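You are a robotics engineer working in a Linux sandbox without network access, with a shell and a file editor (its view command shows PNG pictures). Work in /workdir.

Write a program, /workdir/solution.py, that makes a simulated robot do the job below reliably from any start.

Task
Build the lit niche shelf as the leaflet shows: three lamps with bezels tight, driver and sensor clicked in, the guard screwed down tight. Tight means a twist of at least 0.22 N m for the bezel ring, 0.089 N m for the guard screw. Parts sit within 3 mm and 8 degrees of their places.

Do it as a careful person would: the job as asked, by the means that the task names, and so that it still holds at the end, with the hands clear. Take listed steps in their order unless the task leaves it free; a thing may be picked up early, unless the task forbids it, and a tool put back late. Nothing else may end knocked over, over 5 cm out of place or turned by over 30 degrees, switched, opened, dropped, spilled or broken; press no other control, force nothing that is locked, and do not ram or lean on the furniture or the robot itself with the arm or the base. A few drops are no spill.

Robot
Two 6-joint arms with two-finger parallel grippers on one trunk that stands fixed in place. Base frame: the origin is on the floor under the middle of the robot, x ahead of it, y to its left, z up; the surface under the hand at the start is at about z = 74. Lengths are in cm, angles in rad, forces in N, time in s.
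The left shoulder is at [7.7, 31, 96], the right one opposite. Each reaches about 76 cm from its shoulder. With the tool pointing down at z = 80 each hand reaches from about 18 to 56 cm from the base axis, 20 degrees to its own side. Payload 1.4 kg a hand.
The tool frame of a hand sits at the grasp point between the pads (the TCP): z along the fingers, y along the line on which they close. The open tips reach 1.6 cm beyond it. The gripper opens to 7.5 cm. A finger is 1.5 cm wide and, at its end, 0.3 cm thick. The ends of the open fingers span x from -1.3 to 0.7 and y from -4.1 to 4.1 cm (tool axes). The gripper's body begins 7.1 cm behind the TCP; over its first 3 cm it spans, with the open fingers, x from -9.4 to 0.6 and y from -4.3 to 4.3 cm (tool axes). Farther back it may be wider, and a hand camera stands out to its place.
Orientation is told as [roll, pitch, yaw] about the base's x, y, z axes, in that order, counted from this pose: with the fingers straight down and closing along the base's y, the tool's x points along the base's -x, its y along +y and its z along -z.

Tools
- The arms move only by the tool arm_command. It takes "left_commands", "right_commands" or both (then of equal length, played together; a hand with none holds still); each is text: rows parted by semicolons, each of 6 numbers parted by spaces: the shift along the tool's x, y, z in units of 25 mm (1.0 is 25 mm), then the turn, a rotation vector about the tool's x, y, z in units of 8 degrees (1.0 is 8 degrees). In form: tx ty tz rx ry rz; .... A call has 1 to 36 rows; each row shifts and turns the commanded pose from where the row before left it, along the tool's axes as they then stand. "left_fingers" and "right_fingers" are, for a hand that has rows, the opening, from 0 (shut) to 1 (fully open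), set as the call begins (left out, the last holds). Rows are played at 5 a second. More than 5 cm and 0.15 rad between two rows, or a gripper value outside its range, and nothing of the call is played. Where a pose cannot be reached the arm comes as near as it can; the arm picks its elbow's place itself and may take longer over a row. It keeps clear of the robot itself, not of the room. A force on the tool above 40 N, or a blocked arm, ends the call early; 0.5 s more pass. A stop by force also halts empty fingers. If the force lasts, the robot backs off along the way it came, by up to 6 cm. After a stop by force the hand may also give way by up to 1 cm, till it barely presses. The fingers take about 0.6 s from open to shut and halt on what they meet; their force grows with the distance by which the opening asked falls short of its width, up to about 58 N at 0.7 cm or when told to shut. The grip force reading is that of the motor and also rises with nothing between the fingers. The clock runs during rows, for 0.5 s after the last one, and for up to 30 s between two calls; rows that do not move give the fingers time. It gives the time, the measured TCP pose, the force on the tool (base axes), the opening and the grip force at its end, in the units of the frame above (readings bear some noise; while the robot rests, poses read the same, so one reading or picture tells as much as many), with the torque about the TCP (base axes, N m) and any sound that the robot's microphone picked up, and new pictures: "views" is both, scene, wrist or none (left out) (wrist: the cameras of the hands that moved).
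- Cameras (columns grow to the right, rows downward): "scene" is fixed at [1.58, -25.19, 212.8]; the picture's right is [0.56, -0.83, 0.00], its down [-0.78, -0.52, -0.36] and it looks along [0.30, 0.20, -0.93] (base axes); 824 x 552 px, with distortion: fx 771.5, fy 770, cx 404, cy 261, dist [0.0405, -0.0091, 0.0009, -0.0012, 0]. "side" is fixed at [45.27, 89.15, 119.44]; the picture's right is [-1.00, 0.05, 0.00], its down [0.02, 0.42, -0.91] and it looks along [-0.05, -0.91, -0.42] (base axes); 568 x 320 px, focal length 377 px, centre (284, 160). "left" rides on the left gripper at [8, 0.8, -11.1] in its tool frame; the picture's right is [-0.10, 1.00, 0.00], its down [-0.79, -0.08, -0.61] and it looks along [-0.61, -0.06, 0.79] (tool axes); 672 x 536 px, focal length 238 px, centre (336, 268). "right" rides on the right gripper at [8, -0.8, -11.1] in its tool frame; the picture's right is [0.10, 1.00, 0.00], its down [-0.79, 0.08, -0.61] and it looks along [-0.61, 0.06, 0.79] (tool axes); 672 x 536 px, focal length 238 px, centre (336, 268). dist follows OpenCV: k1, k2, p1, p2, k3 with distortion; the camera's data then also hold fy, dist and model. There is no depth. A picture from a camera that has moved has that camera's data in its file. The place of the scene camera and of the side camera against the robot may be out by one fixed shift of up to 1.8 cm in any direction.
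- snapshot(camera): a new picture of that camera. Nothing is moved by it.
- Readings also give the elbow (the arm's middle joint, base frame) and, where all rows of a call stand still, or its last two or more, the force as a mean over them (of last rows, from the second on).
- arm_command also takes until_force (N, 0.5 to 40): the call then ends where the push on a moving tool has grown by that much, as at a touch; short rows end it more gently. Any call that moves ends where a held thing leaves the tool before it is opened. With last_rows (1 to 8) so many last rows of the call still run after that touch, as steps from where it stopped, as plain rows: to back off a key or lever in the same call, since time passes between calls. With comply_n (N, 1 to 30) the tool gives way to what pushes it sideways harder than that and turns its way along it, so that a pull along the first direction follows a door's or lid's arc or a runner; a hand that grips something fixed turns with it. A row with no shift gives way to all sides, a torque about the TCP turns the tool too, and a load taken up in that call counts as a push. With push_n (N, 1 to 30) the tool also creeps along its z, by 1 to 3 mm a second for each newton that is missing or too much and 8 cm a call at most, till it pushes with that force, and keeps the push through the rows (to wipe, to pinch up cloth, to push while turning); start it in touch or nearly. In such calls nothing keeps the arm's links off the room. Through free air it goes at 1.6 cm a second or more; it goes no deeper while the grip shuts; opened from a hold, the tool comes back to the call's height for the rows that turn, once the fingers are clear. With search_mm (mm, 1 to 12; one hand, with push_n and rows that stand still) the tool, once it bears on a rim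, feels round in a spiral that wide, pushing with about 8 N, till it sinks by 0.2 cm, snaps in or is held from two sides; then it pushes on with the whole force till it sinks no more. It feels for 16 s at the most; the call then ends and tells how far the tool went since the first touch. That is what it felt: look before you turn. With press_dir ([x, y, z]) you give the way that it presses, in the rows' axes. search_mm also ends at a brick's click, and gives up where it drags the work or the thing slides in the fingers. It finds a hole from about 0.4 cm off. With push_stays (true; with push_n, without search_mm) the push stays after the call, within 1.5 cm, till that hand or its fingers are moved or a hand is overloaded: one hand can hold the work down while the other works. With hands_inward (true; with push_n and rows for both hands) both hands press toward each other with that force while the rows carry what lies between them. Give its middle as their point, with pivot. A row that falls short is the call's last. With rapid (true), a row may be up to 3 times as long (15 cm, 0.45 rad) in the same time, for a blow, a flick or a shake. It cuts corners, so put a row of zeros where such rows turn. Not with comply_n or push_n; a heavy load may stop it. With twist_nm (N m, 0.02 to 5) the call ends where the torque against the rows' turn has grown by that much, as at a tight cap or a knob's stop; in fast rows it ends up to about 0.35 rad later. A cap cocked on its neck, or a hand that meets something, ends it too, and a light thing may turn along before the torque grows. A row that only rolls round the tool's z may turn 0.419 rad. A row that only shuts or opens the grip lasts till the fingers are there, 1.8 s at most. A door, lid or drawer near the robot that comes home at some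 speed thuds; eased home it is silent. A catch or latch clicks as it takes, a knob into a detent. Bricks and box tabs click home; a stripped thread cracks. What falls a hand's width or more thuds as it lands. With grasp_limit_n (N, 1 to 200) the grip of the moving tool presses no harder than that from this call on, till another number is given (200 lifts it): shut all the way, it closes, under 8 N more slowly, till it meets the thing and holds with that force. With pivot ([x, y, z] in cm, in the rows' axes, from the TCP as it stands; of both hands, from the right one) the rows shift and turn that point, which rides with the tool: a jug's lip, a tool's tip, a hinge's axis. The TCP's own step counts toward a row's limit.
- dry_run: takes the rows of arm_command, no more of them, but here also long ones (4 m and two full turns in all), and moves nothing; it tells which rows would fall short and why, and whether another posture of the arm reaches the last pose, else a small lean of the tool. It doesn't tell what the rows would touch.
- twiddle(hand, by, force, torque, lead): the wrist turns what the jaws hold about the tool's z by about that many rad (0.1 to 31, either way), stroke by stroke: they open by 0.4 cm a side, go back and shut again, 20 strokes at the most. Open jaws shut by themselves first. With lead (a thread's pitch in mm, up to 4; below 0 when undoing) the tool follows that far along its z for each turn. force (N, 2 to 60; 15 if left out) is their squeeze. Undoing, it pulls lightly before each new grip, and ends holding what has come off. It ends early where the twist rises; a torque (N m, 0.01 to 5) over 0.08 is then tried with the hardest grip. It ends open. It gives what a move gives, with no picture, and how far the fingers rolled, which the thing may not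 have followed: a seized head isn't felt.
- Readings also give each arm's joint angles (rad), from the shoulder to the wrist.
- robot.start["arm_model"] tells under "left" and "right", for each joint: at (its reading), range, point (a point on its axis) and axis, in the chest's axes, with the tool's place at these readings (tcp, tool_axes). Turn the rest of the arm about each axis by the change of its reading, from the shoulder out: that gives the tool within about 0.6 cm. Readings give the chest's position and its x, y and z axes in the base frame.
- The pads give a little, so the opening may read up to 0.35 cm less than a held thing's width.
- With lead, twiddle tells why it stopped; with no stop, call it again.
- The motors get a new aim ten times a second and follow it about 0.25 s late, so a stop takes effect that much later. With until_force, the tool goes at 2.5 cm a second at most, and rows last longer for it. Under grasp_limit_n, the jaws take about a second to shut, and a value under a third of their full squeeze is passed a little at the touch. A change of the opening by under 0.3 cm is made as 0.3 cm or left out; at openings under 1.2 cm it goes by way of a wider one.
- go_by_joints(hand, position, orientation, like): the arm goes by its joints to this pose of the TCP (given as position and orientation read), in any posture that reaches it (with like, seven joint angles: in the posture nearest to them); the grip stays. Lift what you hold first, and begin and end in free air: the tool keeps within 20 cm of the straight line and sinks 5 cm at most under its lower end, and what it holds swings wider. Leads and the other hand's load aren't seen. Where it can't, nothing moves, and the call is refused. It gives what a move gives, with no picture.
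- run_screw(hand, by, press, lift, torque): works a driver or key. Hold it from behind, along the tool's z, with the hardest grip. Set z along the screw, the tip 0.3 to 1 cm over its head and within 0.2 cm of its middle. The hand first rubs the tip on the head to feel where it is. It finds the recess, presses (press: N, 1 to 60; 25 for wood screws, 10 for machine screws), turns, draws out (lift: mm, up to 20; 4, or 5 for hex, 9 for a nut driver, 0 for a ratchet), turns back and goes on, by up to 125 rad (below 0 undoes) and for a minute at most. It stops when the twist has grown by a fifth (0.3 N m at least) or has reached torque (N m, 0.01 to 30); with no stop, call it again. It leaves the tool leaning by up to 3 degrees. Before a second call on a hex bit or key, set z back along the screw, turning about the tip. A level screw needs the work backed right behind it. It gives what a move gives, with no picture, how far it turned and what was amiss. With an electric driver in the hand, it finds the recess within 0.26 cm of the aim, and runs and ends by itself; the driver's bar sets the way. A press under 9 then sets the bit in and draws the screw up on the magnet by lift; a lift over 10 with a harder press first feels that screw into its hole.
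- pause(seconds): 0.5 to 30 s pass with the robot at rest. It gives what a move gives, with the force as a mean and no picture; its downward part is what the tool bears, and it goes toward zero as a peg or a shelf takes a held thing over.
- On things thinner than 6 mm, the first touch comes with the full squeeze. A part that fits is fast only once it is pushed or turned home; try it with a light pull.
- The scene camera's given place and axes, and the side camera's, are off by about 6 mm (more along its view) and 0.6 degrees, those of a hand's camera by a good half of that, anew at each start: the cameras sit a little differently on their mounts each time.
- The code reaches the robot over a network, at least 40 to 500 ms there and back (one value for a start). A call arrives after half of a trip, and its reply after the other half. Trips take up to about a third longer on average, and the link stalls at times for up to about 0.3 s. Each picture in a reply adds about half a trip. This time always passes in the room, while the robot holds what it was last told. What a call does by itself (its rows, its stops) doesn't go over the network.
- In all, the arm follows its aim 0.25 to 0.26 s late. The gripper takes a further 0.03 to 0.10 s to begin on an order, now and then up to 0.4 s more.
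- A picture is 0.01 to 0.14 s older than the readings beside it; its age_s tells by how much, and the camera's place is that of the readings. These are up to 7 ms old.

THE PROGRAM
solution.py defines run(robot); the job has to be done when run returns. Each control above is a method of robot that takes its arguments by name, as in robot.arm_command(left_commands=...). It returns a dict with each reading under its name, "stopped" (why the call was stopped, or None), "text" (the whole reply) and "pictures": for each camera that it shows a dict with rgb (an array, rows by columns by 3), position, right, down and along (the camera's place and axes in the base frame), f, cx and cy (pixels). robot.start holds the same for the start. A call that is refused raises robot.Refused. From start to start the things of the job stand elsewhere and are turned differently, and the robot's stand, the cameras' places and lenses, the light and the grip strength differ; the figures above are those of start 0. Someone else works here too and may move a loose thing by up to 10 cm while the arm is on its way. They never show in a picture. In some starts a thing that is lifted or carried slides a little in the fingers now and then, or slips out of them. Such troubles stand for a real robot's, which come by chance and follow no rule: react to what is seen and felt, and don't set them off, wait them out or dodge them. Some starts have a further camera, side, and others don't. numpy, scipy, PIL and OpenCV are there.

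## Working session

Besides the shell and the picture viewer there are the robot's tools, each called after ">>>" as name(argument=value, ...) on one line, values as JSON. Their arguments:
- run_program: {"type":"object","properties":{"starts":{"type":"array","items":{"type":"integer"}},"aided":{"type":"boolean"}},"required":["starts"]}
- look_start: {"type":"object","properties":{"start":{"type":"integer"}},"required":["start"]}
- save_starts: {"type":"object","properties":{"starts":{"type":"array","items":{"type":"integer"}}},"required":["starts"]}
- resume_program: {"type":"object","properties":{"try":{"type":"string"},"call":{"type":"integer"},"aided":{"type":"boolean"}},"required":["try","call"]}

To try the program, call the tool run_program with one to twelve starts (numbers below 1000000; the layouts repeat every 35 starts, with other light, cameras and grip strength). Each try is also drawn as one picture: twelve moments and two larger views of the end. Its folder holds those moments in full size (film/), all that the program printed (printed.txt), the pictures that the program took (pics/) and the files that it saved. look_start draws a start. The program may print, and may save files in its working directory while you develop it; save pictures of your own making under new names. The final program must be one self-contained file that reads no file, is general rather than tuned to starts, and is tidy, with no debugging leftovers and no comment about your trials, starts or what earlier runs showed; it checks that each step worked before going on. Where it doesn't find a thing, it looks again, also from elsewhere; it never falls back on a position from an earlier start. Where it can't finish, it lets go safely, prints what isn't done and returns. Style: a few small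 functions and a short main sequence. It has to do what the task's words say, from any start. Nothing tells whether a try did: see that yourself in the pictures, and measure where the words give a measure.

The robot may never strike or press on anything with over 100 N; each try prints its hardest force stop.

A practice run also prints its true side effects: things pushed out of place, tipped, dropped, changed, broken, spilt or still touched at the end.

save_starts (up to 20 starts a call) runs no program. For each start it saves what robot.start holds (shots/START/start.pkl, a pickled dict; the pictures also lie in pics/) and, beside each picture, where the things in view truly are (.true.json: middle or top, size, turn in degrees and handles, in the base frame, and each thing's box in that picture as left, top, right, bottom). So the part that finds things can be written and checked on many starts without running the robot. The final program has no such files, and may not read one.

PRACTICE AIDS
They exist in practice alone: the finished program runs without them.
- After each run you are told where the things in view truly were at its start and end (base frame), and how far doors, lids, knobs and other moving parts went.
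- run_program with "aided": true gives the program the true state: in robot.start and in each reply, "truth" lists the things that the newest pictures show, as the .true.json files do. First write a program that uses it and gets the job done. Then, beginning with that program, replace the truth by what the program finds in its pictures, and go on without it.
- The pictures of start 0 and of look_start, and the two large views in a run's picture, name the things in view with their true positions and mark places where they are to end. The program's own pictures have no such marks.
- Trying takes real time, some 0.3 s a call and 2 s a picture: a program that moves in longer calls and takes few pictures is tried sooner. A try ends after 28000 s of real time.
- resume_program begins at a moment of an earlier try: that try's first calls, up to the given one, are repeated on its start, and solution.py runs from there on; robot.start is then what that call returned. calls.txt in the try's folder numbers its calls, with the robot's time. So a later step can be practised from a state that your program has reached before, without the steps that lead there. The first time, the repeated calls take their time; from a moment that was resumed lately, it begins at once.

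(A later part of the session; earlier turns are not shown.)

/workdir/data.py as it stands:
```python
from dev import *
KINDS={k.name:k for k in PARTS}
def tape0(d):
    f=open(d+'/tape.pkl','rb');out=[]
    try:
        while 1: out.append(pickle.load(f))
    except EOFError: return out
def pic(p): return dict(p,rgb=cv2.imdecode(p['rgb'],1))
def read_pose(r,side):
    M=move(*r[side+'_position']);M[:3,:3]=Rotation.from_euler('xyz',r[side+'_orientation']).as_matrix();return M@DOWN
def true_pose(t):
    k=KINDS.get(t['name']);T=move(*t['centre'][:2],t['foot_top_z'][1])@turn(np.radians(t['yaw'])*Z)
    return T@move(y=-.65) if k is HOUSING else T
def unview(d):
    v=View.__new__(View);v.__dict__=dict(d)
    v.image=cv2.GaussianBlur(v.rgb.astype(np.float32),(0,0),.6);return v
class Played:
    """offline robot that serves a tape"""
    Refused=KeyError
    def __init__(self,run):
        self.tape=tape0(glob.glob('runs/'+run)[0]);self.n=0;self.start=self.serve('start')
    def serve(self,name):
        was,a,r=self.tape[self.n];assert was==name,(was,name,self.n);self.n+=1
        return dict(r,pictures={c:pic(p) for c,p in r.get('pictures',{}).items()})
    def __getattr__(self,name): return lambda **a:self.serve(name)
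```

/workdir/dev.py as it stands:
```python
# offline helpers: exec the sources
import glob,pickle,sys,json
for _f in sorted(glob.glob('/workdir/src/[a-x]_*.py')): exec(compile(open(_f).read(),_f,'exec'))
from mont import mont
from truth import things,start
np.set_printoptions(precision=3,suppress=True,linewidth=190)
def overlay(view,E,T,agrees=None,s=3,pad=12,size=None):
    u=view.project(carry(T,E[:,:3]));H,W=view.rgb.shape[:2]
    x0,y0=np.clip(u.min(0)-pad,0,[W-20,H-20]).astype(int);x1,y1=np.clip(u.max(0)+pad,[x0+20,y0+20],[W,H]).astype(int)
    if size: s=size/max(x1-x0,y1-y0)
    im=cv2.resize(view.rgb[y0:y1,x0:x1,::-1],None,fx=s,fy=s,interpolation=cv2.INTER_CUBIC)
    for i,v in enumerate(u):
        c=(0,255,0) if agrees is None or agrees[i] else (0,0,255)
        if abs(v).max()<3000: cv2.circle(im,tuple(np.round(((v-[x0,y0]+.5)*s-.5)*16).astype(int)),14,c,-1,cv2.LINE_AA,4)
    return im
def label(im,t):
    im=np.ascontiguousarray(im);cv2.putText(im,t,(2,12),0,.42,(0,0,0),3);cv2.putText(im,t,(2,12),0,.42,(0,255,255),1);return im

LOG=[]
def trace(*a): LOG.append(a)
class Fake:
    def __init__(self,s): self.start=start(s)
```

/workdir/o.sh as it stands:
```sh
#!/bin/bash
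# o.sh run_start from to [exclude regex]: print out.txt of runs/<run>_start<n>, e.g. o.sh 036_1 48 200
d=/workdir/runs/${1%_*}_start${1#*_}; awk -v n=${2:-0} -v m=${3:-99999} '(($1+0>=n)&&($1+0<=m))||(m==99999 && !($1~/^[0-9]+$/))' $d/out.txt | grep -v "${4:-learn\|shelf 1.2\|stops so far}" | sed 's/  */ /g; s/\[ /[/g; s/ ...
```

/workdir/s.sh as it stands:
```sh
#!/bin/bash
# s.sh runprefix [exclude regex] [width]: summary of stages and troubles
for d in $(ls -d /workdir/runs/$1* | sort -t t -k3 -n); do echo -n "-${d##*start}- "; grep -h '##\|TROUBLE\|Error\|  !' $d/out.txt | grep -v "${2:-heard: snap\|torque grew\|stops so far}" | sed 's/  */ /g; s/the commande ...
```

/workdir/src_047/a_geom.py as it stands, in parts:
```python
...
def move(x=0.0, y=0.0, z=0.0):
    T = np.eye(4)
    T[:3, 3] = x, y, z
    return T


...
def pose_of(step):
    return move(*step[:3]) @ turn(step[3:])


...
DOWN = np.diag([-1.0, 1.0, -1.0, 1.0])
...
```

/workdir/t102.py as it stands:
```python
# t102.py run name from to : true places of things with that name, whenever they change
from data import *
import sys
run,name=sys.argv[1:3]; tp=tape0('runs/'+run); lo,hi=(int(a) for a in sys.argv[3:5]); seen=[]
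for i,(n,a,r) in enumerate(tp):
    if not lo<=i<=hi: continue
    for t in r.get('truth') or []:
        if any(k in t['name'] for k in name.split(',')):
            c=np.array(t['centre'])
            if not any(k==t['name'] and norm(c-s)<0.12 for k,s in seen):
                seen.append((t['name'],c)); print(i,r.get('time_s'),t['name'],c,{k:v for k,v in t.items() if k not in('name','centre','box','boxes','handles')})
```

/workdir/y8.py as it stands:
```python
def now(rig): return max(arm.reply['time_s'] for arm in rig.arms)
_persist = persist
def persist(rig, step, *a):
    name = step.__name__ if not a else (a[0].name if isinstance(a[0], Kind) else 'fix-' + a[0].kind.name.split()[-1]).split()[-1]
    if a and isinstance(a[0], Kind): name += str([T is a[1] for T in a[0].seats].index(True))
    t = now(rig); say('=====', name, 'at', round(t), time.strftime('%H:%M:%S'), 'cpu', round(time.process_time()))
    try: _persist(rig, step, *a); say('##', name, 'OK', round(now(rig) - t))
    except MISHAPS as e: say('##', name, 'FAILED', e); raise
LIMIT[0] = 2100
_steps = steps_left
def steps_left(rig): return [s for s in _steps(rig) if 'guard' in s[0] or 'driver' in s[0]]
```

```bash
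cd /workdir && ./s.sh 048 'heard: snap\|torque grew\|stops so far' 110
```

```text
-37- calibrate:45 move_shelf:97 driver0:71 fix-driver:35 guard0:57 screw0:249 screw1:193 fix-screw:450 
 615 TROUBLE the fingers do not come down round the guard screw
fix-screw:688 
-42- calibrate:41 move_shelf:88 driver0:64 fix-driver:32 guard0:68 screw0:177 
 204 TROUBLE the fingers did not get the guard screw
screw1:190 fix-screw:375 
 530 TROUBLE the fingers do not come down round the guard screw
fix-screw:648 
-45- calibrate:43 move_shelf:80 driver0:76 fix-driver:29 guard0:55 
 189 TROUBLE the guard screw does not go in
screw0:294 screw1:165 fix-screw:394 
 666 ! 1697.1 right [' the held thing left the tool; ']
fix-screw:600 
-46- calibrate:46 move_shelf:102 driver0:74 fix-driver:27 guard0:75 
 249 TROUBLE the fingers did not get the guard screw
 273 TROUBLE the guard screw is not where it was
 439 TROUBLE no hand reaches far enough
screw0:1219 
 try: _persist(rig, step, *a); say('##', name, 'OK', round(now(rig) - t))
 if reply.get('time_s', 0) > LIMIT[0]: raise KeyError('time limit')
KeyError: 'time limit'
-48- calibrate:47 move_shelf:90 driver0:76 fix-driver:31 guard0:145 screw0:154 screw1:162 fix-screw:498 
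 501 TROUBLE the fingers do not come down round the guard screw
 584 ! 1741.9 right [' the held thing left the tool; ']
 593 ! 1771.8 right [' the held thing left the tool; ']
 602 ! 1801.4 right [' the force on the tool passed its limit at 40 N (the readings are from after the stop); 
fix-screw:640 
-50- calibrate:48 move_shelf:102 driver0:76 fix-driver:43 guard0:86 
 185 TROUBLE the guard screw is not where it was
 202 TROUBLE no hand reaches far enough
 337 TROUBLE the guard screw does not go in
 421 TROUBLE the guard screw does not go in
 509 TROUBLE the guard screw does not go in
 594 TROUBLE the guard screw does not go in
 681 TROUBLE the guard screw does not go in
 764 TROUBLE the guard screw does not go in
 try: _persist(rig, step, *a); say('##', name, 'OK', round(now(rig) - t))
 if reply.get('time_s', 0) > LIMIT[0]: raise KeyError('time limit')
KeyError: 'time limit'
-53- calibrate:42 
 28 TROUBLE the guard screw is not where it was
move_shelf:120 driver0:64 fix-driver:22 guard0:66 
 208 TROUBLE the fingers did not get the guard screw
screw0:435 
 374 TROUBLE the fingers did not get the guard screw
 382 TROUBLE in recovery the shelf is not where it was
 688 TROUBLE the guard screw is not where it was
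screw1:1201 
 808 TROUBLE the fingers do not come down round the guard screw
 try: _persist(rig, step, *a); say('##', name, 'OK', round(now(rig) - t))
 if reply.get('time_s', 0) > LIMIT[0]: raise KeyError('time limit')
KeyError: 'time limit'
-54- calibrate:46 move_shelf:88 driver0:66 fix-driver:24 guard0:77 screw0:166 screw1:325 
 517 TROUBLE the fingers do not come down round the guard screw
fix-screw:717 fix-screw:453 
-55- calibrate:41 move_shelf:139 driver0:64 fix-driver:33 guard0:64 screw0:160 
 293 ! 728.6 left [' the held thing left the tool; ']
 293 TROUBLE the left arm was stopped:  the held thing left the tool; 
screw1:417 fix-screw:387 
 649 TROUBLE the fingers do not come down round the guard screw
fix-screw:670 
-57- calibrate:42 move_shelf:83 driver0:81 fix-driver:30 guard0:63 
 148 TROUBLE the fingers did not get the guard screw
 287 TROUBLE the fingers did not get the guard screw
 337 TROUBLE the guard screw is not where it was
screw0:676 
 458 TROUBLE no hand reaches far enough
 513 TROUBLE no hand reaches far enough
 568 TROUBLE no hand reaches far enough
 627 TROUBLE the guard screw is not where it was
 682 TROUBLE no hand reaches far enough
 731 TROUBLE no hand reaches far enough
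 786 TROUBLE no hand reaches far enough
 845 TROUBLE the fingers did not get the guard screw
 try: _persist(rig, step, *a); say('##', name, 'OK', round(now(rig) - t))
 if reply.get('time_s', 0) > LIMIT[0]: raise KeyError('time limit')
KeyError: 'time limit'
-61- calibrate:44 move_shelf:86 driver0:68 fix-driver:35 guard0:62 screw0:135 screw1:164 
 349 TROUBLE the fingers do not come down round the guard screw
fix-screw:546 fix-screw:462 
-69- calibrate:45 
 37 ! 110.7 right ['heard: thud, thud, thud', ' the force on the tool passed its limit at 58 N (the readings a
 37 TROUBLE the right arm was stopped:  the force on the tool passed its limit at 58 N (the readings are from 
 38 ! 112.0 right ['heard: thud']
move_shelf:207 driver0:71 fix-driver:24 guard0:68 screw0:109 screw1:331 
 341 TROUBLE the fingers do not come down round the guard screw
fix-screw:694 fix-screw:406 
```

```bash
cd /workdir && ./o.sh 048_69 14 75 'learn\|shelf 1.2\|shelf 9\|stops so far' 200; python3 t102.py 048_start69 'light module,niche shelf' 14 60 | cut -c1-150
```

```text
 17 ## calibrate OK 45
 17 ===== move_shelf at 45 15:03:04 cpu 4
 17 goal [38. 0.1 76.8] 1.5707963267948966 from [56.2 -4. 76.8] -0.26037802429452356
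 22 examine light module left [40.5 14.5 75.2] 0.01 [0.2 1.9 -0.9] tilt 32.0
 24 examine guard screw left [40. 16.3 73.6] 0.09 [0.4 2.5 0.7] tilt 80.0
 24 plan shelf [56.2 -4. 76.8] tilt 0.0 right direct 4.9 best 4.9 take 2.1 hand tilt 24.0 None
 29 rehearse [1.5 1.2 2.7 0.2 -0.2 0.1]
 30 rehearse [-2.4 -1.5 -5.1 -0.3 0.4 -0.]
 31 lowered [0.6 0.2 3.1 0.1 -0.3 0.1]
 34 shut 4.65 43.4
 35 lifted 4.9942229052632285 4.65 [3.9, 2.1, -9.0] [-0.3 -0. 3.]
 37 ! 110.7 right ['heard: thud, thud, thud', 'stopped in row 28 (right hand): the force on the tool passed its limit at 58 N (the readings are from after the stop); the commanded pose is now the meas
 37 TROUBLE the right arm was stopped: stopped in row 28 (right hand): the force on the tool passed its limit at 58 N (the readings are from after the stop); the commanded pose is now the measured one
 38 ! 112.0 right ['heard: thud']
 47 scene shelf 0.14634146341463414
 47 scene shelf 0.9024390243902439
 61 goal [38. 0.1 76.8] 1.5707963267948966 from [38.9 1.4 76.8] 1.5710885606816207
 64 plan shelf [38.9 1.4 76.8] tilt 0.0 left direct 0.1 best 0.1 take 0.0 hand tilt 0.0 None
 67 rehearse [1.1 -0.8 3.3 -0.7 -0.3 -0.1]
 68 rehearse [-0.5 -0.1 -0.8 0. -0. 0.1]
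 69 lowered [-0.5 -0.4 0.3 0. 0.1 0.3]
 71 shut 4.68 39.4
 72 lifted 2.684137577468235 4.68 [-0.8, 0.8, -10.1] [-0.4 0.5 0.7]
14 38.9 niche shelf [56.2 -4.  75.4] {'size': [30.0, 17.0, 2.8], 'yaw': -15.0, 'tilt': 0, 'foot_top_z': [74.0, 76.8]}
14 38.9 light module [52.7 37.4 76.1] {'size': [4.2, 4.2, 2.4], 'yaw': -101.0, 'tilt': 3, 'foot_top_z': [74.8, 77.5]}
14 38.9 light module [40.7 14.3 75.2] {'size': [4.2, 4.2, 2.4], 'yaw': -83.0, 'tilt': 0, 'foot_top_z': [74.0, 76.4]}
14 38.9 light module [52.9 24.8 76.2] {'size': [4.2, 4.2, 2.4], 'yaw': 57.0, 'tilt': 4, 'foot_top_z': [74.8, 77.6]}
21 61.6 light module [46.4 13.6 74.7] {'size': [4.2, 4.2, 2.4], 'yaw': -86.0, 'tilt': 2, 'foot_top_z': [73.4, 76.0]}
22 62.5 light module [47.5 13.5 74.6] {'size': [4.2, 4.2, 2.4], 'yaw': -85.0, 'tilt': 0, 'foot_top_z': [73.4, 75.8]}
23 65.5 light module [47.4 13.6 73.7] {'size': [4.2, 4.2, 2.4], 'yaw': -85.0, 'tilt': 0, 'foot_top_z': [72.5, 74.9]}
24 66.4 light module [47.5 13.6 73.6] {'size': [4.2, 4.2, 2.4], 'yaw': -85.0, 'tilt': 0, 'foot_top_z': [72.4, 74.8]}
25 72.0 light module [47.4 13.5 73.5] {'size': [4.2, 4.2, 2.4], 'yaw': -84.0, 'tilt': 0, 'foot_top_z': [72.3, 74.7]}
26 72.9 light module [47.5 13.5 73.7] {'size': [4.2, 4.2, 2.4], 'yaw': -84.0, 'tilt': 0, 'foot_top_z': [72.5, 74.9]}
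29 83.7 light module [47.4 13.4 73.6] {'size': [4.2, 4.2, 2.4], 'yaw': -81.0, 'tilt': 0, 'foot_top_z': [72.4, 74.8]}
30 86.6 light module [47.3 13.5 73.7] {'size': [4.2, 4.2, 2.4], 'yaw': -80.0, 'tilt': 0, 'foot_top_z': [72.5, 74.9]}
34 95.7 niche shelf [56.3 -4.1 75.4] {'size': [30.0, 17.0, 2.8], 'yaw': -14.0, 'tilt': 0, 'foot_top_z': [74.0, 76.8]}
35 98.2 niche shelf [56.1 -4.2 78.2] {'size': [30.0, 17.0, 2.8], 'yaw': -13.0, 'tilt': 1, 'foot_top_z': [76.5, 79.8]}
36 104.4 niche shelf [37.8  0.1 79.6] {'size': [30.0, 17.0, 2.8], 'yaw': 91.0, 'tilt': 1, 'foot_top_z': [78.0, 81.1]}
37 110.7 niche shelf [38.8  1.3 75.4] {'size': [30.0, 17.0, 2.8], 'yaw': 90.0, 'tilt': 0, 'foot_top_z': [74.0, 76.8]}
37 110.7 light module [136.6  30.   73.5] {'size': [4.2, 4.2, 2.4], 'yaw': -80.0, 'tilt': 140, 'foot_top_z': [71.0, 76.0]}
38 112.0 niche shelf [39.   1.4 75.4] {'size': [30.0, 17.0, 2.8], 'yaw': 90.0, 'tilt': 0, 'foot_top_z': [74.0, 76.9]}
38 112.0 light module [143.1  61.7   2.1] {'size': [4.2, 4.2, 2.4], 'yaw': 153.0, 'tilt': 90, 'foot_top_z': [-0.2, 4.4]}
39 113.1 light module [117.9  74.3   2.1] {'size': [4.2, 4.2, 2.4], 'yaw': 153.0, 'tilt': 90, 'foot_top_z': [-0.8, 5.1]}
40 114.4 light module [93.5 86.5  2.1] {'size': [4.2, 4.2, 2.4], 'yaw': 153.0, 'tilt': 90, 'foot_top_z': [-0.5, 4.7]}
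41 115.9 light module [72.7 96.9  2.1] {'size': [4.2, 4.2, 2.4], 'yaw': -27.0, 'tilt': 90, 'foot_top_z': [-0.4, 4.6]}
42 117.2 light module [ 60.8 102.9   2.1] {'size': [4.2, 4.2, 2.4], 'yaw': -27.0, 'tilt': 90, 'foot_top_z': [-0.4, 4.6]}
43 118.9 light module [ 54.  106.3   2.1] {'size': [4.2, 4.2, 2.4], 'yaw': -27.0, 'tilt': 90, 'foot_top_z': [-0.5, 4.7]}
44 119.8 light module [ 53.9 106.4   2.1] {'size': [4.2, 4.2, 2.4], 'yaw': -27.0, 'tilt': 90, 'foot_top_z': [-0.6, 4.8]}
```

```bash
cd /workdir && ./o.sh 048_61 225 420 'learn\|shelf 1.2\|stops so far\|centre\|rehearse' 150 | awk '/stroke|end |hop/{n++; if(n%9>2) next} {print}' | head -70
```

```text
 226 shut 0.82 39.3
 229 load 0.94 [0.7 0. 0.6]
 232 load 0.92 [-0. -0. -0.]
 234 load 0.94 [-0. 0. -0.]
 234 off seat [-5. 1.1 2.2] [-0.2 -0.8 0.3]
 236 load 0.96 [0. -0. 0.]
 238 load 0.97 [-0. 0. -0.]
 238 off seat [0.4 -1.6 0.5] [0.9 -1. 0.2]
 240 load 0.98 [-0. 0. -0.]
 240 off seat [0.4 -1.6 0.5] [0.8 -1.1 -0.1]
 242 load 0.97 [0. -0. 0.]
 242 off seat [0.4 -1.6 0.4] [0.9 -1.2 -0.2]
 244 load 0.94 [0.1 -0. 0.1]
 244 off seat [0.1 0.2 -1.3] [0.9 -1. -0.1]
 248 track guard screw 0.73 [-0. 0. 0.] tilt 0.0
 248 check guard screw [-0.1 0.2 0.] 0.000857441420549776 [-0. 0. -0.]
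 248 ## screw1 OK 164
 248 ===== fix-screw at 594 15:10:32 cpu 37
 258 stroke 0.0 0.78 41.4 [1.1 0.7 1.9]
 259 end 2.9 0.8 42.3 [-1.4 0.7 1.2] twists [21]
 279 hop [0.3 -1. 2.5]
 283 stroke 8.6 0.8 39.3 [0.6 0.1 1.5]
 284 end 2.9 0.8 39.6 [-1.4 0.2 0.8] twists [17]
 313 hop [-0.8 -1. 1.6]
 317 stroke 17.2 0.78 40.5 [-0.1 -0.8 1.7]
 318 end 2.9 0.8 40.4 [-2.2 -0.4 1.9] twists [13]
 338 hop [0.4 -3.1 9.1]
 349 TROUBLE the fingers do not come down round the guard screw
 355 scene shelf 0.7509293680297398
 365 stroke 25.7 0.78 41.0 [1.9 0.1 0.5]
 366 end 3.0 0.78 40.3 [-3. -0. 0.2] twists [7]
 398 standing 1.7277802760271754 0.34177353726860815
 408 hop [0. -0.3 0.9]
 409 stroke 34.7 0.78 50.0 [-0. 0.2 0.9]
 410 end 3.0 0.78 49.8 [0. 0.8 0.9] twists [4]
```

```bash
cd /workdir && ./o.sh 048_61 325 368 'learn\|shelf 1.2\|stops so far' 150; for r in 37:615 42:530 54:517 55:649 69:341 48:501; do s=${r%:*}; c=${r#*:}; echo "-- $s"; ./o.sh 048_$s $((c-22)) $c 'learn\|shelf 1.2\|stops so far' 110 | tail -14; done
```

```text
 325 stroke 20.0 0.8 39.5 [0.8 -1.1 1.7]
 326 end 2.9 0.8 39.3 [-2.8 -0.8 1.7] twists [15]
 328 centre left 23 [291.8 -64.2 784.7] 89.6
 330 hop [0.7 -2. 2.6]
 334 stroke 22.9 0.78 40.3 [0.4 -0.3 2.5]
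 335 end 2.9 0.78 39.7 [-2.7 -0.1 2.5] twists [16]
 338 hop [0.4 -3.1 9.1]
 340 centre left 23 [291.6 -64.6 785.5] 89.6
 342 rehearse [0.5 -3.4 3.7 -0.1 -0. -0.1]
 343 rehearse [1.7 -1.6 1.2 -0.2 -0.1 0.1]
 345 rehearse [0.2 0.3 2.2 -0.1 -0.1 -0.2]
 347 rehearse [0.4 -1. 0.8 -0.3 -0. -0.]
 348 rehearse [0.2 0.6 -1.3 0.2 -0. 0.]
 349 TROUBLE the fingers do not come down round the guard screw
 355 scene shelf 0.7509293680297398
 357 centre left 24 [291.1 -61.3 785.3] 89.2
 359 rehearse [-0.5 -1.2 3.1 -0.4 0.1 -0.1]
 360 rehearse [0.5 0.1 0.3 -0.3 0.1 -0.1]
 365 stroke 25.7 0.78 41.0 [1.9 0.1 0.5]
 366 end 3.0 0.78 40.3 [-3. -0. 0.2] twists [7]
-- 37
 593 hop [2.2 -0.4 2.3]
 598 rehearse [3.7 0.5 6. -0.3 0.1 0.1]
 599 rehearse [1.7 -0.5 2.3 0.2 -0.1 -0.2]
 602 rehearse [1.7 0.7 6. 0.1 0.2 0.]
 603 rehearse [0.8 -1.2 1.7 -0. 0. 0.]
 604 standing 1.5771382881624163 0.04488755573206049
 607 rehearse [1.9 1.3 5.8 0.2 0.2 0.2]
 608 rehearse [2. -0.6 2.4 -0.2 -0.1 -0.3]
 610 rehearse [0.8 -0.2 3.6 -0.3 -0.2 -0.2]
 611 rehearse [-0.1 0.3 4.3 0.1 0. 0.]
 613 rehearse [-0.6 0.3 3.5 0.1 -0. 0.3]
 614 rehearse [-0.3 0.3 2.5 -0.4 0.1 0.3]
 615 TROUBLE the fingers do not come down round the guard screw
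-- 42
 508 end 1.4 0.78 42.3 [-0.8 1.4 0.9] twists [8]
 511 hop [1.8 -0.3 1.4]
 513 stroke 24.3 0.78 42.2 [0.4 0.4 1.3]
 514 end 1.4 0.78 42.4 [-0. 2.5 0.7] twists [6]
 516 centre left 12 [293.8 143.1 785.3] 91.4
 518 hop [5.2 0.1 8.1]
 520 centre left 12 [294.3 142.6 785.3] 91.4
 522 rehearse [7.4 -0.2 3.2 -0.1 -0. 0.1]
 523 rehearse [2.1 -0.2 -0.1 0.1 0. -0.1]
 525 rehearse [2.9 -0.7 1.4 0.3 -0.1 -0.1]
 526 rehearse [2.7 -0.9 0.3 -0.1 -0.2 -0.2]
 528 rehearse [3.1 0.1 0.4 0. 0.1 0.1]
 529 rehearse [2.6 0.9 -1.2 0.1 0.1 -0.1]
 530 TROUBLE the fingers do not come down round the guard screw
-- 54
 495 standing 0.9000588210729177 -0.35885787742202524
 498 rehearse [0.8 4.7 5.5 -0.1 0.2 0.4]
 499 rehearse [-0.2 1.4 1.6 0.1 0. 0.2]
 501 stroke 31.2 0.75 51.8 [0.3 0.3 2.5]
 502 end 1.6 0.75 51.7 [-0.8 -0.5 2.4] twists [-10]
 505 hop [0.6 0.5 3.9]
 507 centre right 13 [331.1 -118.8 785.1] 89.5
 509 rehearse [2.5 5.2 5.6 -0.2 0. -0.1]
 510 rehearse [-1. 2.6 2.1 -0. 0. 0.3]
 512 rehearse [0.2 2.1 2.5 0.1 0.2 -0.]
 513 rehearse [0.1 1.5 2.8 0. 0. 0.1]
 515 rehearse [-0.4 1.4 2.2 -0. -0.1 -0.2]
 516 rehearse [-0.7 1.7 2.1 0. 0.2 0.1]
 517 TROUBLE the fingers do not come down round the guard screw
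-- 55
 627 end 1.4 0.77 47.1 [-0.6 -0.6 1.1] twists [50]
 630 hop [-2.8 -0.5 2.9]
 632 stroke 18.6 0.77 45.5 [-1.1 -1.2 2.7]
 633 end 1.4 0.77 45.8 [-1.3 -1.2 1.8] twists [44]
 635 centre left 12 [281.5 137.4 784.9] 90.8
 637 hop [-6.8 -0.4 9.5]
 639 centre left 12 [281.9 138.1 785.4] 90.7
 641 rehearse [-8.5 -1.5 5.9 0.8 -0.2 0.3]
 642 rehearse [-2.7 -0.9 3.3 -0.3 -0.1 -0.4]
 644 rehearse [-2.2 -1.6 2.8 -0.1 -0. -0.1]
 645 rehearse [-3.2 0.2 2.6 0.4 0.1 -0.]
 647 rehearse [-3.7 -0.2 2.9 0.1 0.1 0.2]
 648 rehearse [-3.2 0.3 2.9 0.2 -0.3 -0.]
 649 TROUBLE the fingers do not come down round the guard screw
-- 69
 323 rehearse [-1. 1.3 -0.8 0.2 -0. 0.3]
 324 rehearse [-0.2 0. 0.7 0.1 -0.3 0.2]
 325 load 0.83 [-0. 0. -0.]
 327 load 0.88 [0.1 0.1 0.1]
 327 off seat [-0.2 -0. -0.4] [0.3 -0.9 0.4]
 331 track guard screw 0.71 [-0. 0. 0.] tilt 0.0
 331 check guard screw [-0. 0.5 0.] 0.022785680133523556 [-0. -0. 0.]
 331 ## screw1 OK 331
 331 ===== fix-screw at 855 15:13:54 cpu 61
 334 centre right 12 [328.4 -108.9 784.5] 89.8
 336 rehearse [-0.4 -0.7 1. 0.3 -0.2 -0.1]
 338 rehearse [0.1 -0.9 -0. 0.2 -0.1 0.3]
 340 rehearse [0.6 -0.7 -0. 0.1 -0.1 -0.]
 341 TROUBLE the fingers do not come down round the guard screw
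-- 48
 480 rehearse [1.1 0.5 1. 0.1 0.2 0.1]
 481 rehearse [1.7 0.7 1.3 0.3 -0. 0.3]
 484 stroke 20.0 0.78 46.1 [2.2 -0.3 1.5]
 485 end 2.9 0.78 46.7 [-0.3 -0. 0.9] twists [19]
 487 centre right 23 [271.3 87.4 785.3] 89.2
 489 hop [3.1 1.2 2.8]
 491 centre right 23 [271.4 87.7 785.1] 89.2
 493 rehearse [0.9 0.9 1.6 0.3 0.1 0.3]
 494 rehearse [2.6 -0. -0.4 -0. 0.1 0.1]
 496 rehearse [2.7 -1. 0.2 -0.3 0. -0.2]
 497 rehearse [3. -0.1 1. 0.2 -0.3 0.]
 499 rehearse [3. 0.2 -0.6 0.1 -0.2 -0.2]
 500 rehearse [2.6 0.4 0.4 -0.1 0.1 0.1]
 501 TROUBLE the fingers do not come down round the guard screw
```

```bash
cd /workdir && cat t107.py; python3 t107.py 048_55:left:636-648 | cut -c1-200; python3 t107.py 048_42:left:517-529 | cut -c1-200; python3 t107.py 048_48:right:489-500 | cut -c1-200
```

```text
# commanded against read pose, per call (commanded pose tracked from the rows)
from data import *
import sys
for spec in sys.argv[1:]:
    run,side,rng=spec.split(':'); lo,hi=map(int,rng.split('-')); tp=tape0('runs/'+run.replace('_','_start')); print(spec)
    C=read_pose(tp[0][2],side)
    for i in range(1,hi+1):
        n,a,r=tp[i]
        if n=='go_by_joints' and a['hand']==side:
            C=move(*a['position']); C[:3,:3]=Rotation.from_euler('xyz',a['orientation']).as_matrix(); C=C@DOWN
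        if side+'_commands' in a:
            for row in a[side+'_commands'].split(';'): C=C@pose_of(np.array(row.split(),float)*np.repeat([2.5,np.radians(8)],3))
            if r['stopped']: C=read_pose(r,side)
            if i>=lo:
                T=read_pose(r,side); print(' ',i,'r%d'%(a[side+'_commands'].count(';')+1),'read',T[:3,3].round(2),'cmd-read',(10*(C-T)[:3,3]).round(1),'rot',(57*T[:3,:3]@step_of(inv(T)@C)[3:]).round(1),'F',r[side+'_contact_force'],r[side+'_width'])
048_55:left:636-648
  636 r15 read [27.29 11.77 82.15] cmd-read [11.8  4.4 -7.4] rot [-1.1 -0.2  0.3] F [1.2, -0.1, -1.0] 1.38
  637 r19 read [27.38 11.67 80.49] cmd-read [ 10.8   4.9 -17.2] rot [-0.5  0.2  0.3] F [-1.0, 3.3, 8.9] 1.38
  638 r4 read [26.56 11.75 84.62] cmd-read [12.1  4.2 -8. ] rot [-1.1 -0.4  0. ] F [0.2, -0.5, -2.1] 1.38
  639 r1 read [26.56 11.74 84.61] cmd-read [12.1  4.3 -7.9] rot [-1.1 -0.4  0. ] F [0.6, 0.6, -1.1] 1.38
  640 r4 read [27.29 11.52 83.29] cmd-read [  9.8   5.9 -10.7] rot [-0.8  0.   0.1] F [-0.7, 1.1, 0.4] 1.38
  641 r11 read [27.16 11.58 82.31] cmd-read [ 11.1   5.1 -10. ] rot [-0.8  0.2 -0.3] F [1.3, 0.3, 0.0] 1.38
  642 r11 read [27.83 11.79 82.03] cmd-read [  9.6   4.9 -11. ] rot [-0.3  0.3  0.2] F [0.7, 0.3, 1.2] 1.38
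  643 r19 read [27.69 11.73 80.45] cmd-read [ 11.    5.6 -16.6] rot [-0.5 -0.  -0. ] F [-1.2, 2.9, 8.0] 1.34
  644 r12 read [27.83 11.66 81.98] cmd-read [  9.7   6.7 -10.5] rot [-0.3  0.2  0.1] F [0.0, 0.1, 0.3] 1.38
  645 r11 read [27.76 11.86 81.93] cmd-read [ 10.5   6.2 -10.1] rot [-0.8  0.1  0. ] F [0.5, 0.3, -0.5] 1.38
  646 r19 read [27.68 11.87 80.48] cmd-read [ 11.2   5.7 -16.9] rot [-0.6  0.4 -0. ] F [-1.9, 1.9, 8.6] 1.38
  647 r12 read [27.73 11.85 81.97] cmd-read [ 10.8   6.3 -10.5] rot [-0.6  0.  -0.3] F [-0.5, 0.6, -0.2] 1.38
  648 r11 read [27.72 11.83 81.99] cmd-read [ 10.9   6.6 -10.6] rot [-0.7  0.4  0. ] F [0.5, 0.8, 1.1] 1.38
048_42:left:517-529
  517 r15 read [29.99 14.91 80.77] cmd-read [-8.3  2.9 -2. ] rot [-0.3 -0.1  0.4] F [1.7, -1.0, -1.0] 1.38
  518 r19 read [30.09 14.86 79.1 ] cmd-read [ -9.3   3.2 -11.5] rot [0.2 0.1 0.2] F [-1.3, 0.6, 7.5] 1.4
  519 r4 read [30.34 14.93 82.92] cmd-read [-6.6  2.9 -1.2] rot [-0.2 -0.2 -0. ] F [-0.6, -0.1, -2.0] 1.38
  520 r1 read [30.34 14.91 82.91] cmd-read [-6.6  3.1 -1.1] rot [-0.2 -0.2 -0. ] F [0.1, 0.8, -1.2] 1.38
  521 r4 read [30.25 14.75 81.59] cmd-read [-8.6  2.4 -4.6] rot [0.1 0.1 0.2] F [0.1, 0.7, 0.3] 1.38
  522 r11 read [30.31 14.75 80.71] cmd-read [-9.2  2.3 -4.8] rot [ 0.1  0.1 -0. ] F [0.8, -0.4, 0.7] 1.38
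  523 r11 read [29.77 14.74 80.38] cmd-read [-8.8  2.7 -4.3] rot [0.  0.1 0.1] F [-0.6, 1.1, 0.2] 1.38
  524 r19 read [29.83 14.68 79.09] cmd-read [ -9.4   3.2 -12.5] rot [-0.1  0.3  0.1] F [-0.9, 1.1, 7.8] 1.4
  525 r12 read [29.84 14.7  80.53] cmd-read [-9.5  3.2 -5.7] rot [-0.2  0.2  0.2] F [0.1, 0.6, 1.1] 1.38
  526 r11 read [29.88 14.75 80.42] cmd-read [-9.9  3.2 -5.8] rot [-0.   0.4  0.2] F [2.3, -0.7, 0.5] 1.38
  527 r19 read [29.93 14.76 79.1 ] cmd-read [-10.5   3.4 -13.9] rot [-0.1  0.2  0.1] F [-0.4, 1.7, 8.7] 1.4
  528 r12 read [29.91 14.85 80.43] cmd-read [-10.2   2.6  -6. ] rot [-0.1  0.2 -0. ] F [-1.1, -0.1, 0.4] 1.38
  529 r11 read [29.86 14.93 80.28] cmd-read [-9.7  1.8 -4.8] rot [-0.2  0.1  0.1] F [-2.6, 1.4, 0.2] 1.38
048_48:right:489-500
  489 r19 read [27.81  6.92 78.56] cmd-read [-3.4 -3.5 -1.9] rot [-0.5 -0.3 -0.3] F [-0.6, -0.7, 0.7] 1.38
  490 r4 read [27.57  6.71 81.77] cmd-read [-3.2 -0.1  5.8] rot [ 0.  -0.4 -0.1] F [-0.6, -1.8, -1.5] 1.38
  491 r1 read [27.58  6.73 81.77] cmd-read [-3.3 -0.3  5.8] rot [ 0.  -0.4 -0.1] F [0.1, -1.5, -0.7] 1.38
  492 r1 read [27.32  6.88 81.13] cmd-read [-4.  -2.7 -0.9] rot [-0.7 -0.2 -0.3] F [2.5, 4.7, -0.1] 1.38
  493 r11 read [27.62  6.93 80.49] cmd-read [-5.2 -3.3 -2.6] rot [-0.7 -0.4 -0.5] F [-0.1, -0.3, 1.0] 1.38
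  494 r11 read [27.78  6.84 80.3 ] cmd-read [-5.5 -3.1 -1. ] rot [-0.6 -0.4 -0.4] F [0.1, 0.0, 1.2] 1.38
  495 r19 read [27.78  7.06 79.08] cmd-read [-4.3 -5.4 -8.5] rot [-0.8 -0.3 -0.4] F [0.6, 0.7, 4.9] 1.38
  496 r12 read [27.72  6.79 80.37] cmd-read [-5.4 -2.6 -1.4] rot [-0.2 -0.4 -0.3] F [0.1, -1.4, -0.4] 1.38
  497 r11 read [27.7   6.91 80.43] cmd-read [-5.2 -3.  -2.3] rot [-0.6 -0.1 -0.5] F [0.4, 0.3, -0.1] 1.38
  498 r19 read [27.77  7.07 79.1 ] cmd-read [-4.2 -4.6 -9.5] rot [-0.8  0.1 -0.4] F [-1.1, -1.1, 2.8] 1.38
  499 r12 read [27.7   6.93 80.27] cmd-read [-5.2 -3.1 -1.2] rot [-0.5 -0.1 -0.2] F [-0.6, -0.4, -0.7] 1.38
  500 r11 read [27.79  6.88 80.38] cmd-read [-6.1 -2.8 -1.7] rot [-0.4 -0.2 -0.3] F [0.4, 0.1, 0.0] 1.38
```

```bash
cd /workdir && python3 t107.py 048_55:left:545-636 | awk 'NR%3==0' | cut -c1-150; cat > t116.py <<'E'
from data import *
import sys,re,collections
c=collections.Counter()
for run in sys.argv[1:]:
  for i,(n,a,r) in enumerate(tape0('runs/'+run)):
    for l in r.get('text','').split('\n'):
        if not l.startswith(('left_','right_','chest','time_s','stops so far')): c[re.sub(r'[0-9.]+','N',l)[:220]]+=1
for k,v in c.most_common(12): print(v,k)
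E
python3 t116.py 048_start55 048_start42 048_start61
```

```text
  546 r4 read [28.11 11.52 79.71] cmd-read [ 5.5  2.8 -8.1] rot [-0.4  0.2 -0.2] F [0.0, 1.6, 1.5] 0.8
  549 r2 read [28.02 11.25 79.04] cmd-read [ 6.2  2.8 -7.5] rot [-0.4  0.3  0.2] F [1.3, -0.3, 2.3] 1.38
  552 r4 read [28.08 11.47 79.7 ] cmd-read [ 5.8  3.3 -8. ] rot [-0.4  0.4 -0.2] F [-1.3, 0.7, 1.7] 0.8
  555 r2 read [27.96 11.3  79.04] cmd-read [ 6.8  2.2 -7.5] rot [-0.6  0.1 -0.2] F [-0.1, 0.4, 0.8] 1.38
  558 r19 read [27.85 11.51 79.71] cmd-read [ 7.5  2.9 -7.7] rot [-0.5  0.2 -0.2] F [-1.3, 0.8, 0.2] 1.38
  561 r4 read [27.76 11.64 83.03] cmd-read [ 6.2  2.8 -7. ] rot [-0.9  0.3 -0.2] F [-0.3, 0.3, 1.0] 1.38
  564 r19 read [28.11 11.76 79.69] cmd-read [ 7.9  2.6 -8.2] rot [-0.4  0.3 -0.1] F [0.5, 1.2, 1.9] 1.38
  567 r12 read [28.14 11.39 78.98] cmd-read [ 7.5  4.4 -9.5] rot [ 0.  -0.1 -1.5] F [-2.3, 0.9, 3.5] 0.77
  570 r19 read [28.03 11.72 79.71] cmd-read [ 8.7  3.  -8.4] rot [-0.5  0.1 -0.1] F [0.8, 0.9, 0.7] 1.38
  573 r12 read [28.11 11.28 79.04] cmd-read [  4.7   5.2 -10. ] rot [ 0.1  1.  -0.7] F [1.3, -0.5, 1.0] 0.77
  576 r15 read [27.53 11.68 82.06] cmd-read [10.   2.1 -6.7] rot [-0.9 -0.2  0. ] F [1.0, -0.7, -0.3] 1.38
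  579 r1 read [26.98 11.54 84.57] cmd-read [ 9.8  2.7 -5.7] rot [-0.7 -0.3 -0. ] F [0.9, -0.6, -0.9] 1.38
  582 r11 read [28.04 11.92 81.67] cmd-read [ 8.9  2.2 -7.3] rot [-0.7  0.1  0.2] F [-1.2, 1.3, -0.3] 1.38
  585 r2 read [28.15 11.71 79.71] cmd-read [ 7.8  3.6 -8.9] rot [-0.4  0.1 -0.4] F [1.0, -1.2, 0.2] 0.8
  588 r15 read [27.94 11.9  82.02] cmd-read [ 9.9  2.2 -5.6] rot [-1.  -0.2 -0.1] F [1.6, -0.4, 0.2] 1.41
  591 r2 read [28.1  11.74 79.69] cmd-read [ 8.3  3.3 -8.7] rot [-0.3  0.3 -0.2] F [-1.0, 0.3, 0.3] 0.77
  594 r1 read [27.8  11.48 79.06] cmd-read [ 8.   3.1 -8.5] rot [-0.4  0.4 -0.2] F [-0.2, -0.5, 0.2] 1.38
  597 r4 read [26.9  11.75 84.38] cmd-read [10.8  2.3 -4.9] rot [-0.8 -0.3 -0.1] F [0.1, -0.6, -1.4] 1.38
  600 r11 read [27.42 11.6  82.23] cmd-read [ 9.2  3.6 -9.2] rot [-0.3  0.2  0.1] F [0.4, 0.2, 0.7] 1.38
  603 r4 read [28.03 11.67 79.75] cmd-read [ 8.4  4.7 -9.5] rot [-0.4  0.5 -0.1] F [-0.4, 0.8, 0.2] 0.8
  606 r2 read [27.89 11.48 79.04] cmd-read [ 9.5  3.6 -8.4] rot [-0.4  0.1 -0. ] F [-0.3, 0.3, 0.0] 1.38
  609 r4 read [28.09 11.78 79.78] cmd-read [ 7.8  3.6 -9.8] rot [-0.6  0.6 -0.2] F [0.2, -0.2, 1.1] 0.8
  612 r2 read [27.9  11.42 79.12] cmd-read [ 6.3  4.1 -9.2] rot [-0.4  0.9 -0. ] F [0.5, -0.4, 0.4] 1.38
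  615 r19 read [27.51 11.65 80.56] cmd-read [  9.7   3.6 -17.7] rot [-0.7  0.4 -0.1] F [-2.5, 3.1, 9.8] 1.34
  618 r4 read [27.35 11.71 83.2 ] cmd-read [ 9.5  3.4 -9.9] rot [-0.9  0.1 -0. ] F [-3.2, 0.4, 0.5] 1.38
  621 r19 read [27.78 11.74 80.51] cmd-read [ 10.4   4.  -17.1] rot [-0.5  0.1  0.1] F [-2.0, 1.8, 10.6] 1.38
  624 r19 read [27.87 11.81 79.73] cmd-read [ 9.5  4.4 -9.3] rot [-0.8  0.1 -0.1] F [-1.7, 0.2, 1.2] 1.38
  627 r12 read [27.98 11.42 79.03] cmd-read [  8.2   6.2 -10.7] rot [-0.3  0.3 -0.9] F [-3.3, 3.2, 1.8] 0.77
  630 r19 read [27.79 11.69 79.86] cmd-read [ 10.3   5.6 -10.6] rot [-0.5  0.2 -0.3] F [0.1, -0.8, 0.4] 1.38
  633 r12 read [27.9  11.33 79.15] cmd-read [  5.9   7.2 -11.8] rot [-0.1  1.  -0.5] F [0.0, 1.2, 3.8] 0.77
  636 r15 read [27.29 11.77 82.15] cmd-read [11.8  4.4 -7.4] rot [-1.1 -0.2  0.3] F [1.2, -0.1, -1.0] 1.38
1187 left joints allow a turn about the tool's z of: [N, -N]
718 right joints allow a turn about the tool's z of: [N, -N]
39 taken
13 left joints allow a turn about the tool's z of: [N, N]
9 right joints allow a turn about the tool's z of: [N, N]
3 heard: snap
1 stopped in row N (left hand): the held thing left the tool; the commanded pose is now the measured one
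```

```bash
cd /workdir && cat > t117.py <<'E'
# cmd - read at the top of each hop, under several ways of composing the rows
from data import *
import sys
def comp(C,v,how):
    if how=='base': return C@pose_of(v)
    if how=='r2': return C@pose_of((v/U).round(2)*U)
    if how=='r3': return C@pose_of((v/U).round(3)*U)
    if how=='r4': return C@pose_of((v/U).round(4)*U)
U=np.repeat([2.5,np.radians(8)],3)
for spec in sys.argv[1:]:
    run,side,rng=spec.split(':'); lo,hi=map(int,rng.split('-')); tp=tape0('runs/'+run.replace('_','_start')); print(spec)
    for how in ('base','r2','r3'):
        C=read_pose(tp[0][2],side); out=[]
        for i in range(1,hi+1):
            n,a,r=tp[i]
            if n=='go_by_joints' and a['hand']==side:
                C=move(*a['position']); C[:3,:3]=Rotation.from_euler('xyz',a['orientation']).as_matrix(); C=C@DOWN
            if side+'_commands' in a:
                for row in a[side+'_commands'].split(';'): C=comp(C,np.array(row.split(),float)*U,how)
                if r['stopped']: C=read_pose(r,side)
                if i>=lo and a[side+'_commands'].count(';')==18: out.append(np.r_[i,(10*(C-read_pose(r,side))[:3,3]).round()].astype(int).tolist())
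        print(' ',how,' '.join(str(o).replace(' ','') for o in out[::2]))
E
python3 t117.py 048_55:left:440-640 048_42:left:380-520 048_61:left:250-340 048_61:left:350-450 048_37:right:440-620 048_37:left:440-620 | cut -c1-330
```

```text
048_55:left:440-640
  base [441,1,0,-4] [448,2,0,-4] [454,2,1,-4] [461,2,1,-4] [467,3,1,-4] [474,3,2,-4] [492,4,5,-10] [497,4,6,-11] [503,2,4,-11] [508,1,3,-10] [519,5,2,-7] [532,6,2,-8] [545,7,3,-8] [558,7,3,-8] [570,9,3,-8] [583,8,3,-8] [596,10,3,-18] [608,10,4,-9] [621,10,4,-17] [630,10,6,-11]
  r2 [441,0,7,8] [448,1,9,9] [454,1,11,10] [461,1,12,12] [467,3,14,14] [474,3,16,15] [492,2,21,12] [497,3,23,13] [503,1,22,13] [508,1,24,15] [519,5,24,11] [532,7,22,10] [545,9,21,8] [558,10,20,7] [570,13,18,5] [583,14,17,3] [596,15,16,-8] [608,15,15,-1] [621,14,15,-11] [630,10,17,-6]
  r3 [441,2,-1,-4] [448,2,0,-4] [454,2,1,-4] [461,3,1,-4] [467,4,1,-4] [474,4,2,-5] [492,4,5,-11] [497,4,6,-12] [503,2,4,-13] [508,2,3,-12] [519,4,2,-7] [532,5,2,-7] [545,6,3,-8] [558,6,3,-7] [570,7,3,-8] [583,7,4,-8] [596,8,3,-17] [608,8,4,-9] [621,9,4,-17] [630,9,6,-10]
048_42:left:380-520
  base [382,-2,3,-3] [395,-2,4,-3] [408,-3,4,-3] [421,-3,5,-3] [434,-4,6,-3] [447,-4,5,-3] [460,-5,6,-4] [473,-6,6,-4] [486,-6,4,-4] [499,-7,4,-11] [511,-9,4,-5]
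  r2 [382,-14,-22,14] [395,-6,-21,6] [408,-6,-19,5] [421,-7,-18,4] [434,-7,-15,3] [447,-7,-14,1] [460,-8,-11,-1] [473,-7,-9,-2] [486,-6,-10,-3] [499,-7,-9,-11] [511,-8,-7,-5]
  r3 [382,-1,3,-3] [395,0,4,-3] [408,0,4,-2] [421,-1,5,-2] [434,-2,5,-2] [447,-3,5,-3] [460,-4,6,-3] [473,-4,6,-4] [486,-4,4,-4] [499,-6,4,-12] [511,-7,4,-5]
048_61:left:250-340
  base [254,0,1,-4] [271,-1,1,-3] [288,-2,3,-5] [301,-1,4,-7] [313,-2,4,-7] [330,-3,6,-8]
  r2 [254,-1,2,-1] [271,-3,-3,2] [288,-6,-6,4] [301,-7,-6,5] [313,-10,-7,9] [330,-11,-10,11]
  r3 [254,0,1,-4] [271,0,1,-4] [288,0,3,-5] [301,0,5,-7] [313,0,5,-7] [330,-2,6,-8]
048_61:left:350-450
  base [361,-1,1,-4] [378,-2,3,-10] [387,-3,3,-6] [408,-2,3,-5] [419,0,3,-6] [430,-1,3,-8]
  r2 [361,-3,-1,-1] [378,-7,-3,-5] [387,-12,-4,2] [408,-8,-3,3] [419,-4,-6,7] [430,-3,-10,9]
  r3 [361,-1,1,-4] [378,-2,3,-10] [387,-3,3,-5] [408,-2,3,-5] [419,-1,3,-5] [430,-1,3,-8]
048_37:right:440-620
  base [455,-1,-2,-5] [468,-2,0,-4] [481,-2,-1,-4] [493,-4,0,-5] [506,-2,0,-4] [518,-2,1,-3] [531,-3,0,-5] [544,-3,1,-5] [557,-4,0,-6] [566,-3,0,-7] [574,-3,1,-7] [587,-4,-1,-8] [609,-3,-1,-11] [615,-5,-2,-12]
  r2 [455,-1,-3,-7] [468,-5,0,-4] [481,-9,3,-3] [493,-13,4,-1] [506,-11,3,3] [518,-13,4,6] [531,-17,5,7] [544,-18,7,8] [557,-21,9,8] [566,-22,9,9] [574,-23,11,10] [587,-26,9,11] [609,-26,12,12] [615,-29,9,13]
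  r3 [455,-1,-2,-5] [468,-2,0,-4] [481,-2,0,-5] [493,-4,1,-6] [506,-1,1,-4] [518,-2,1,-4] [531,-3,1,-5] [544,-2,1,-5] [557,-3,1,-7] [566,-2,0,-7] [574,-1,1,-7] [587,-2,-1,-9] [609,-2,0,-11] [615,-3,-2,-13]
048_37:left:440-620
  base [440,-3,-1,-6]
  r2 [440,-8,-1,18]
  r3 [440,-2,-2,-7]
```

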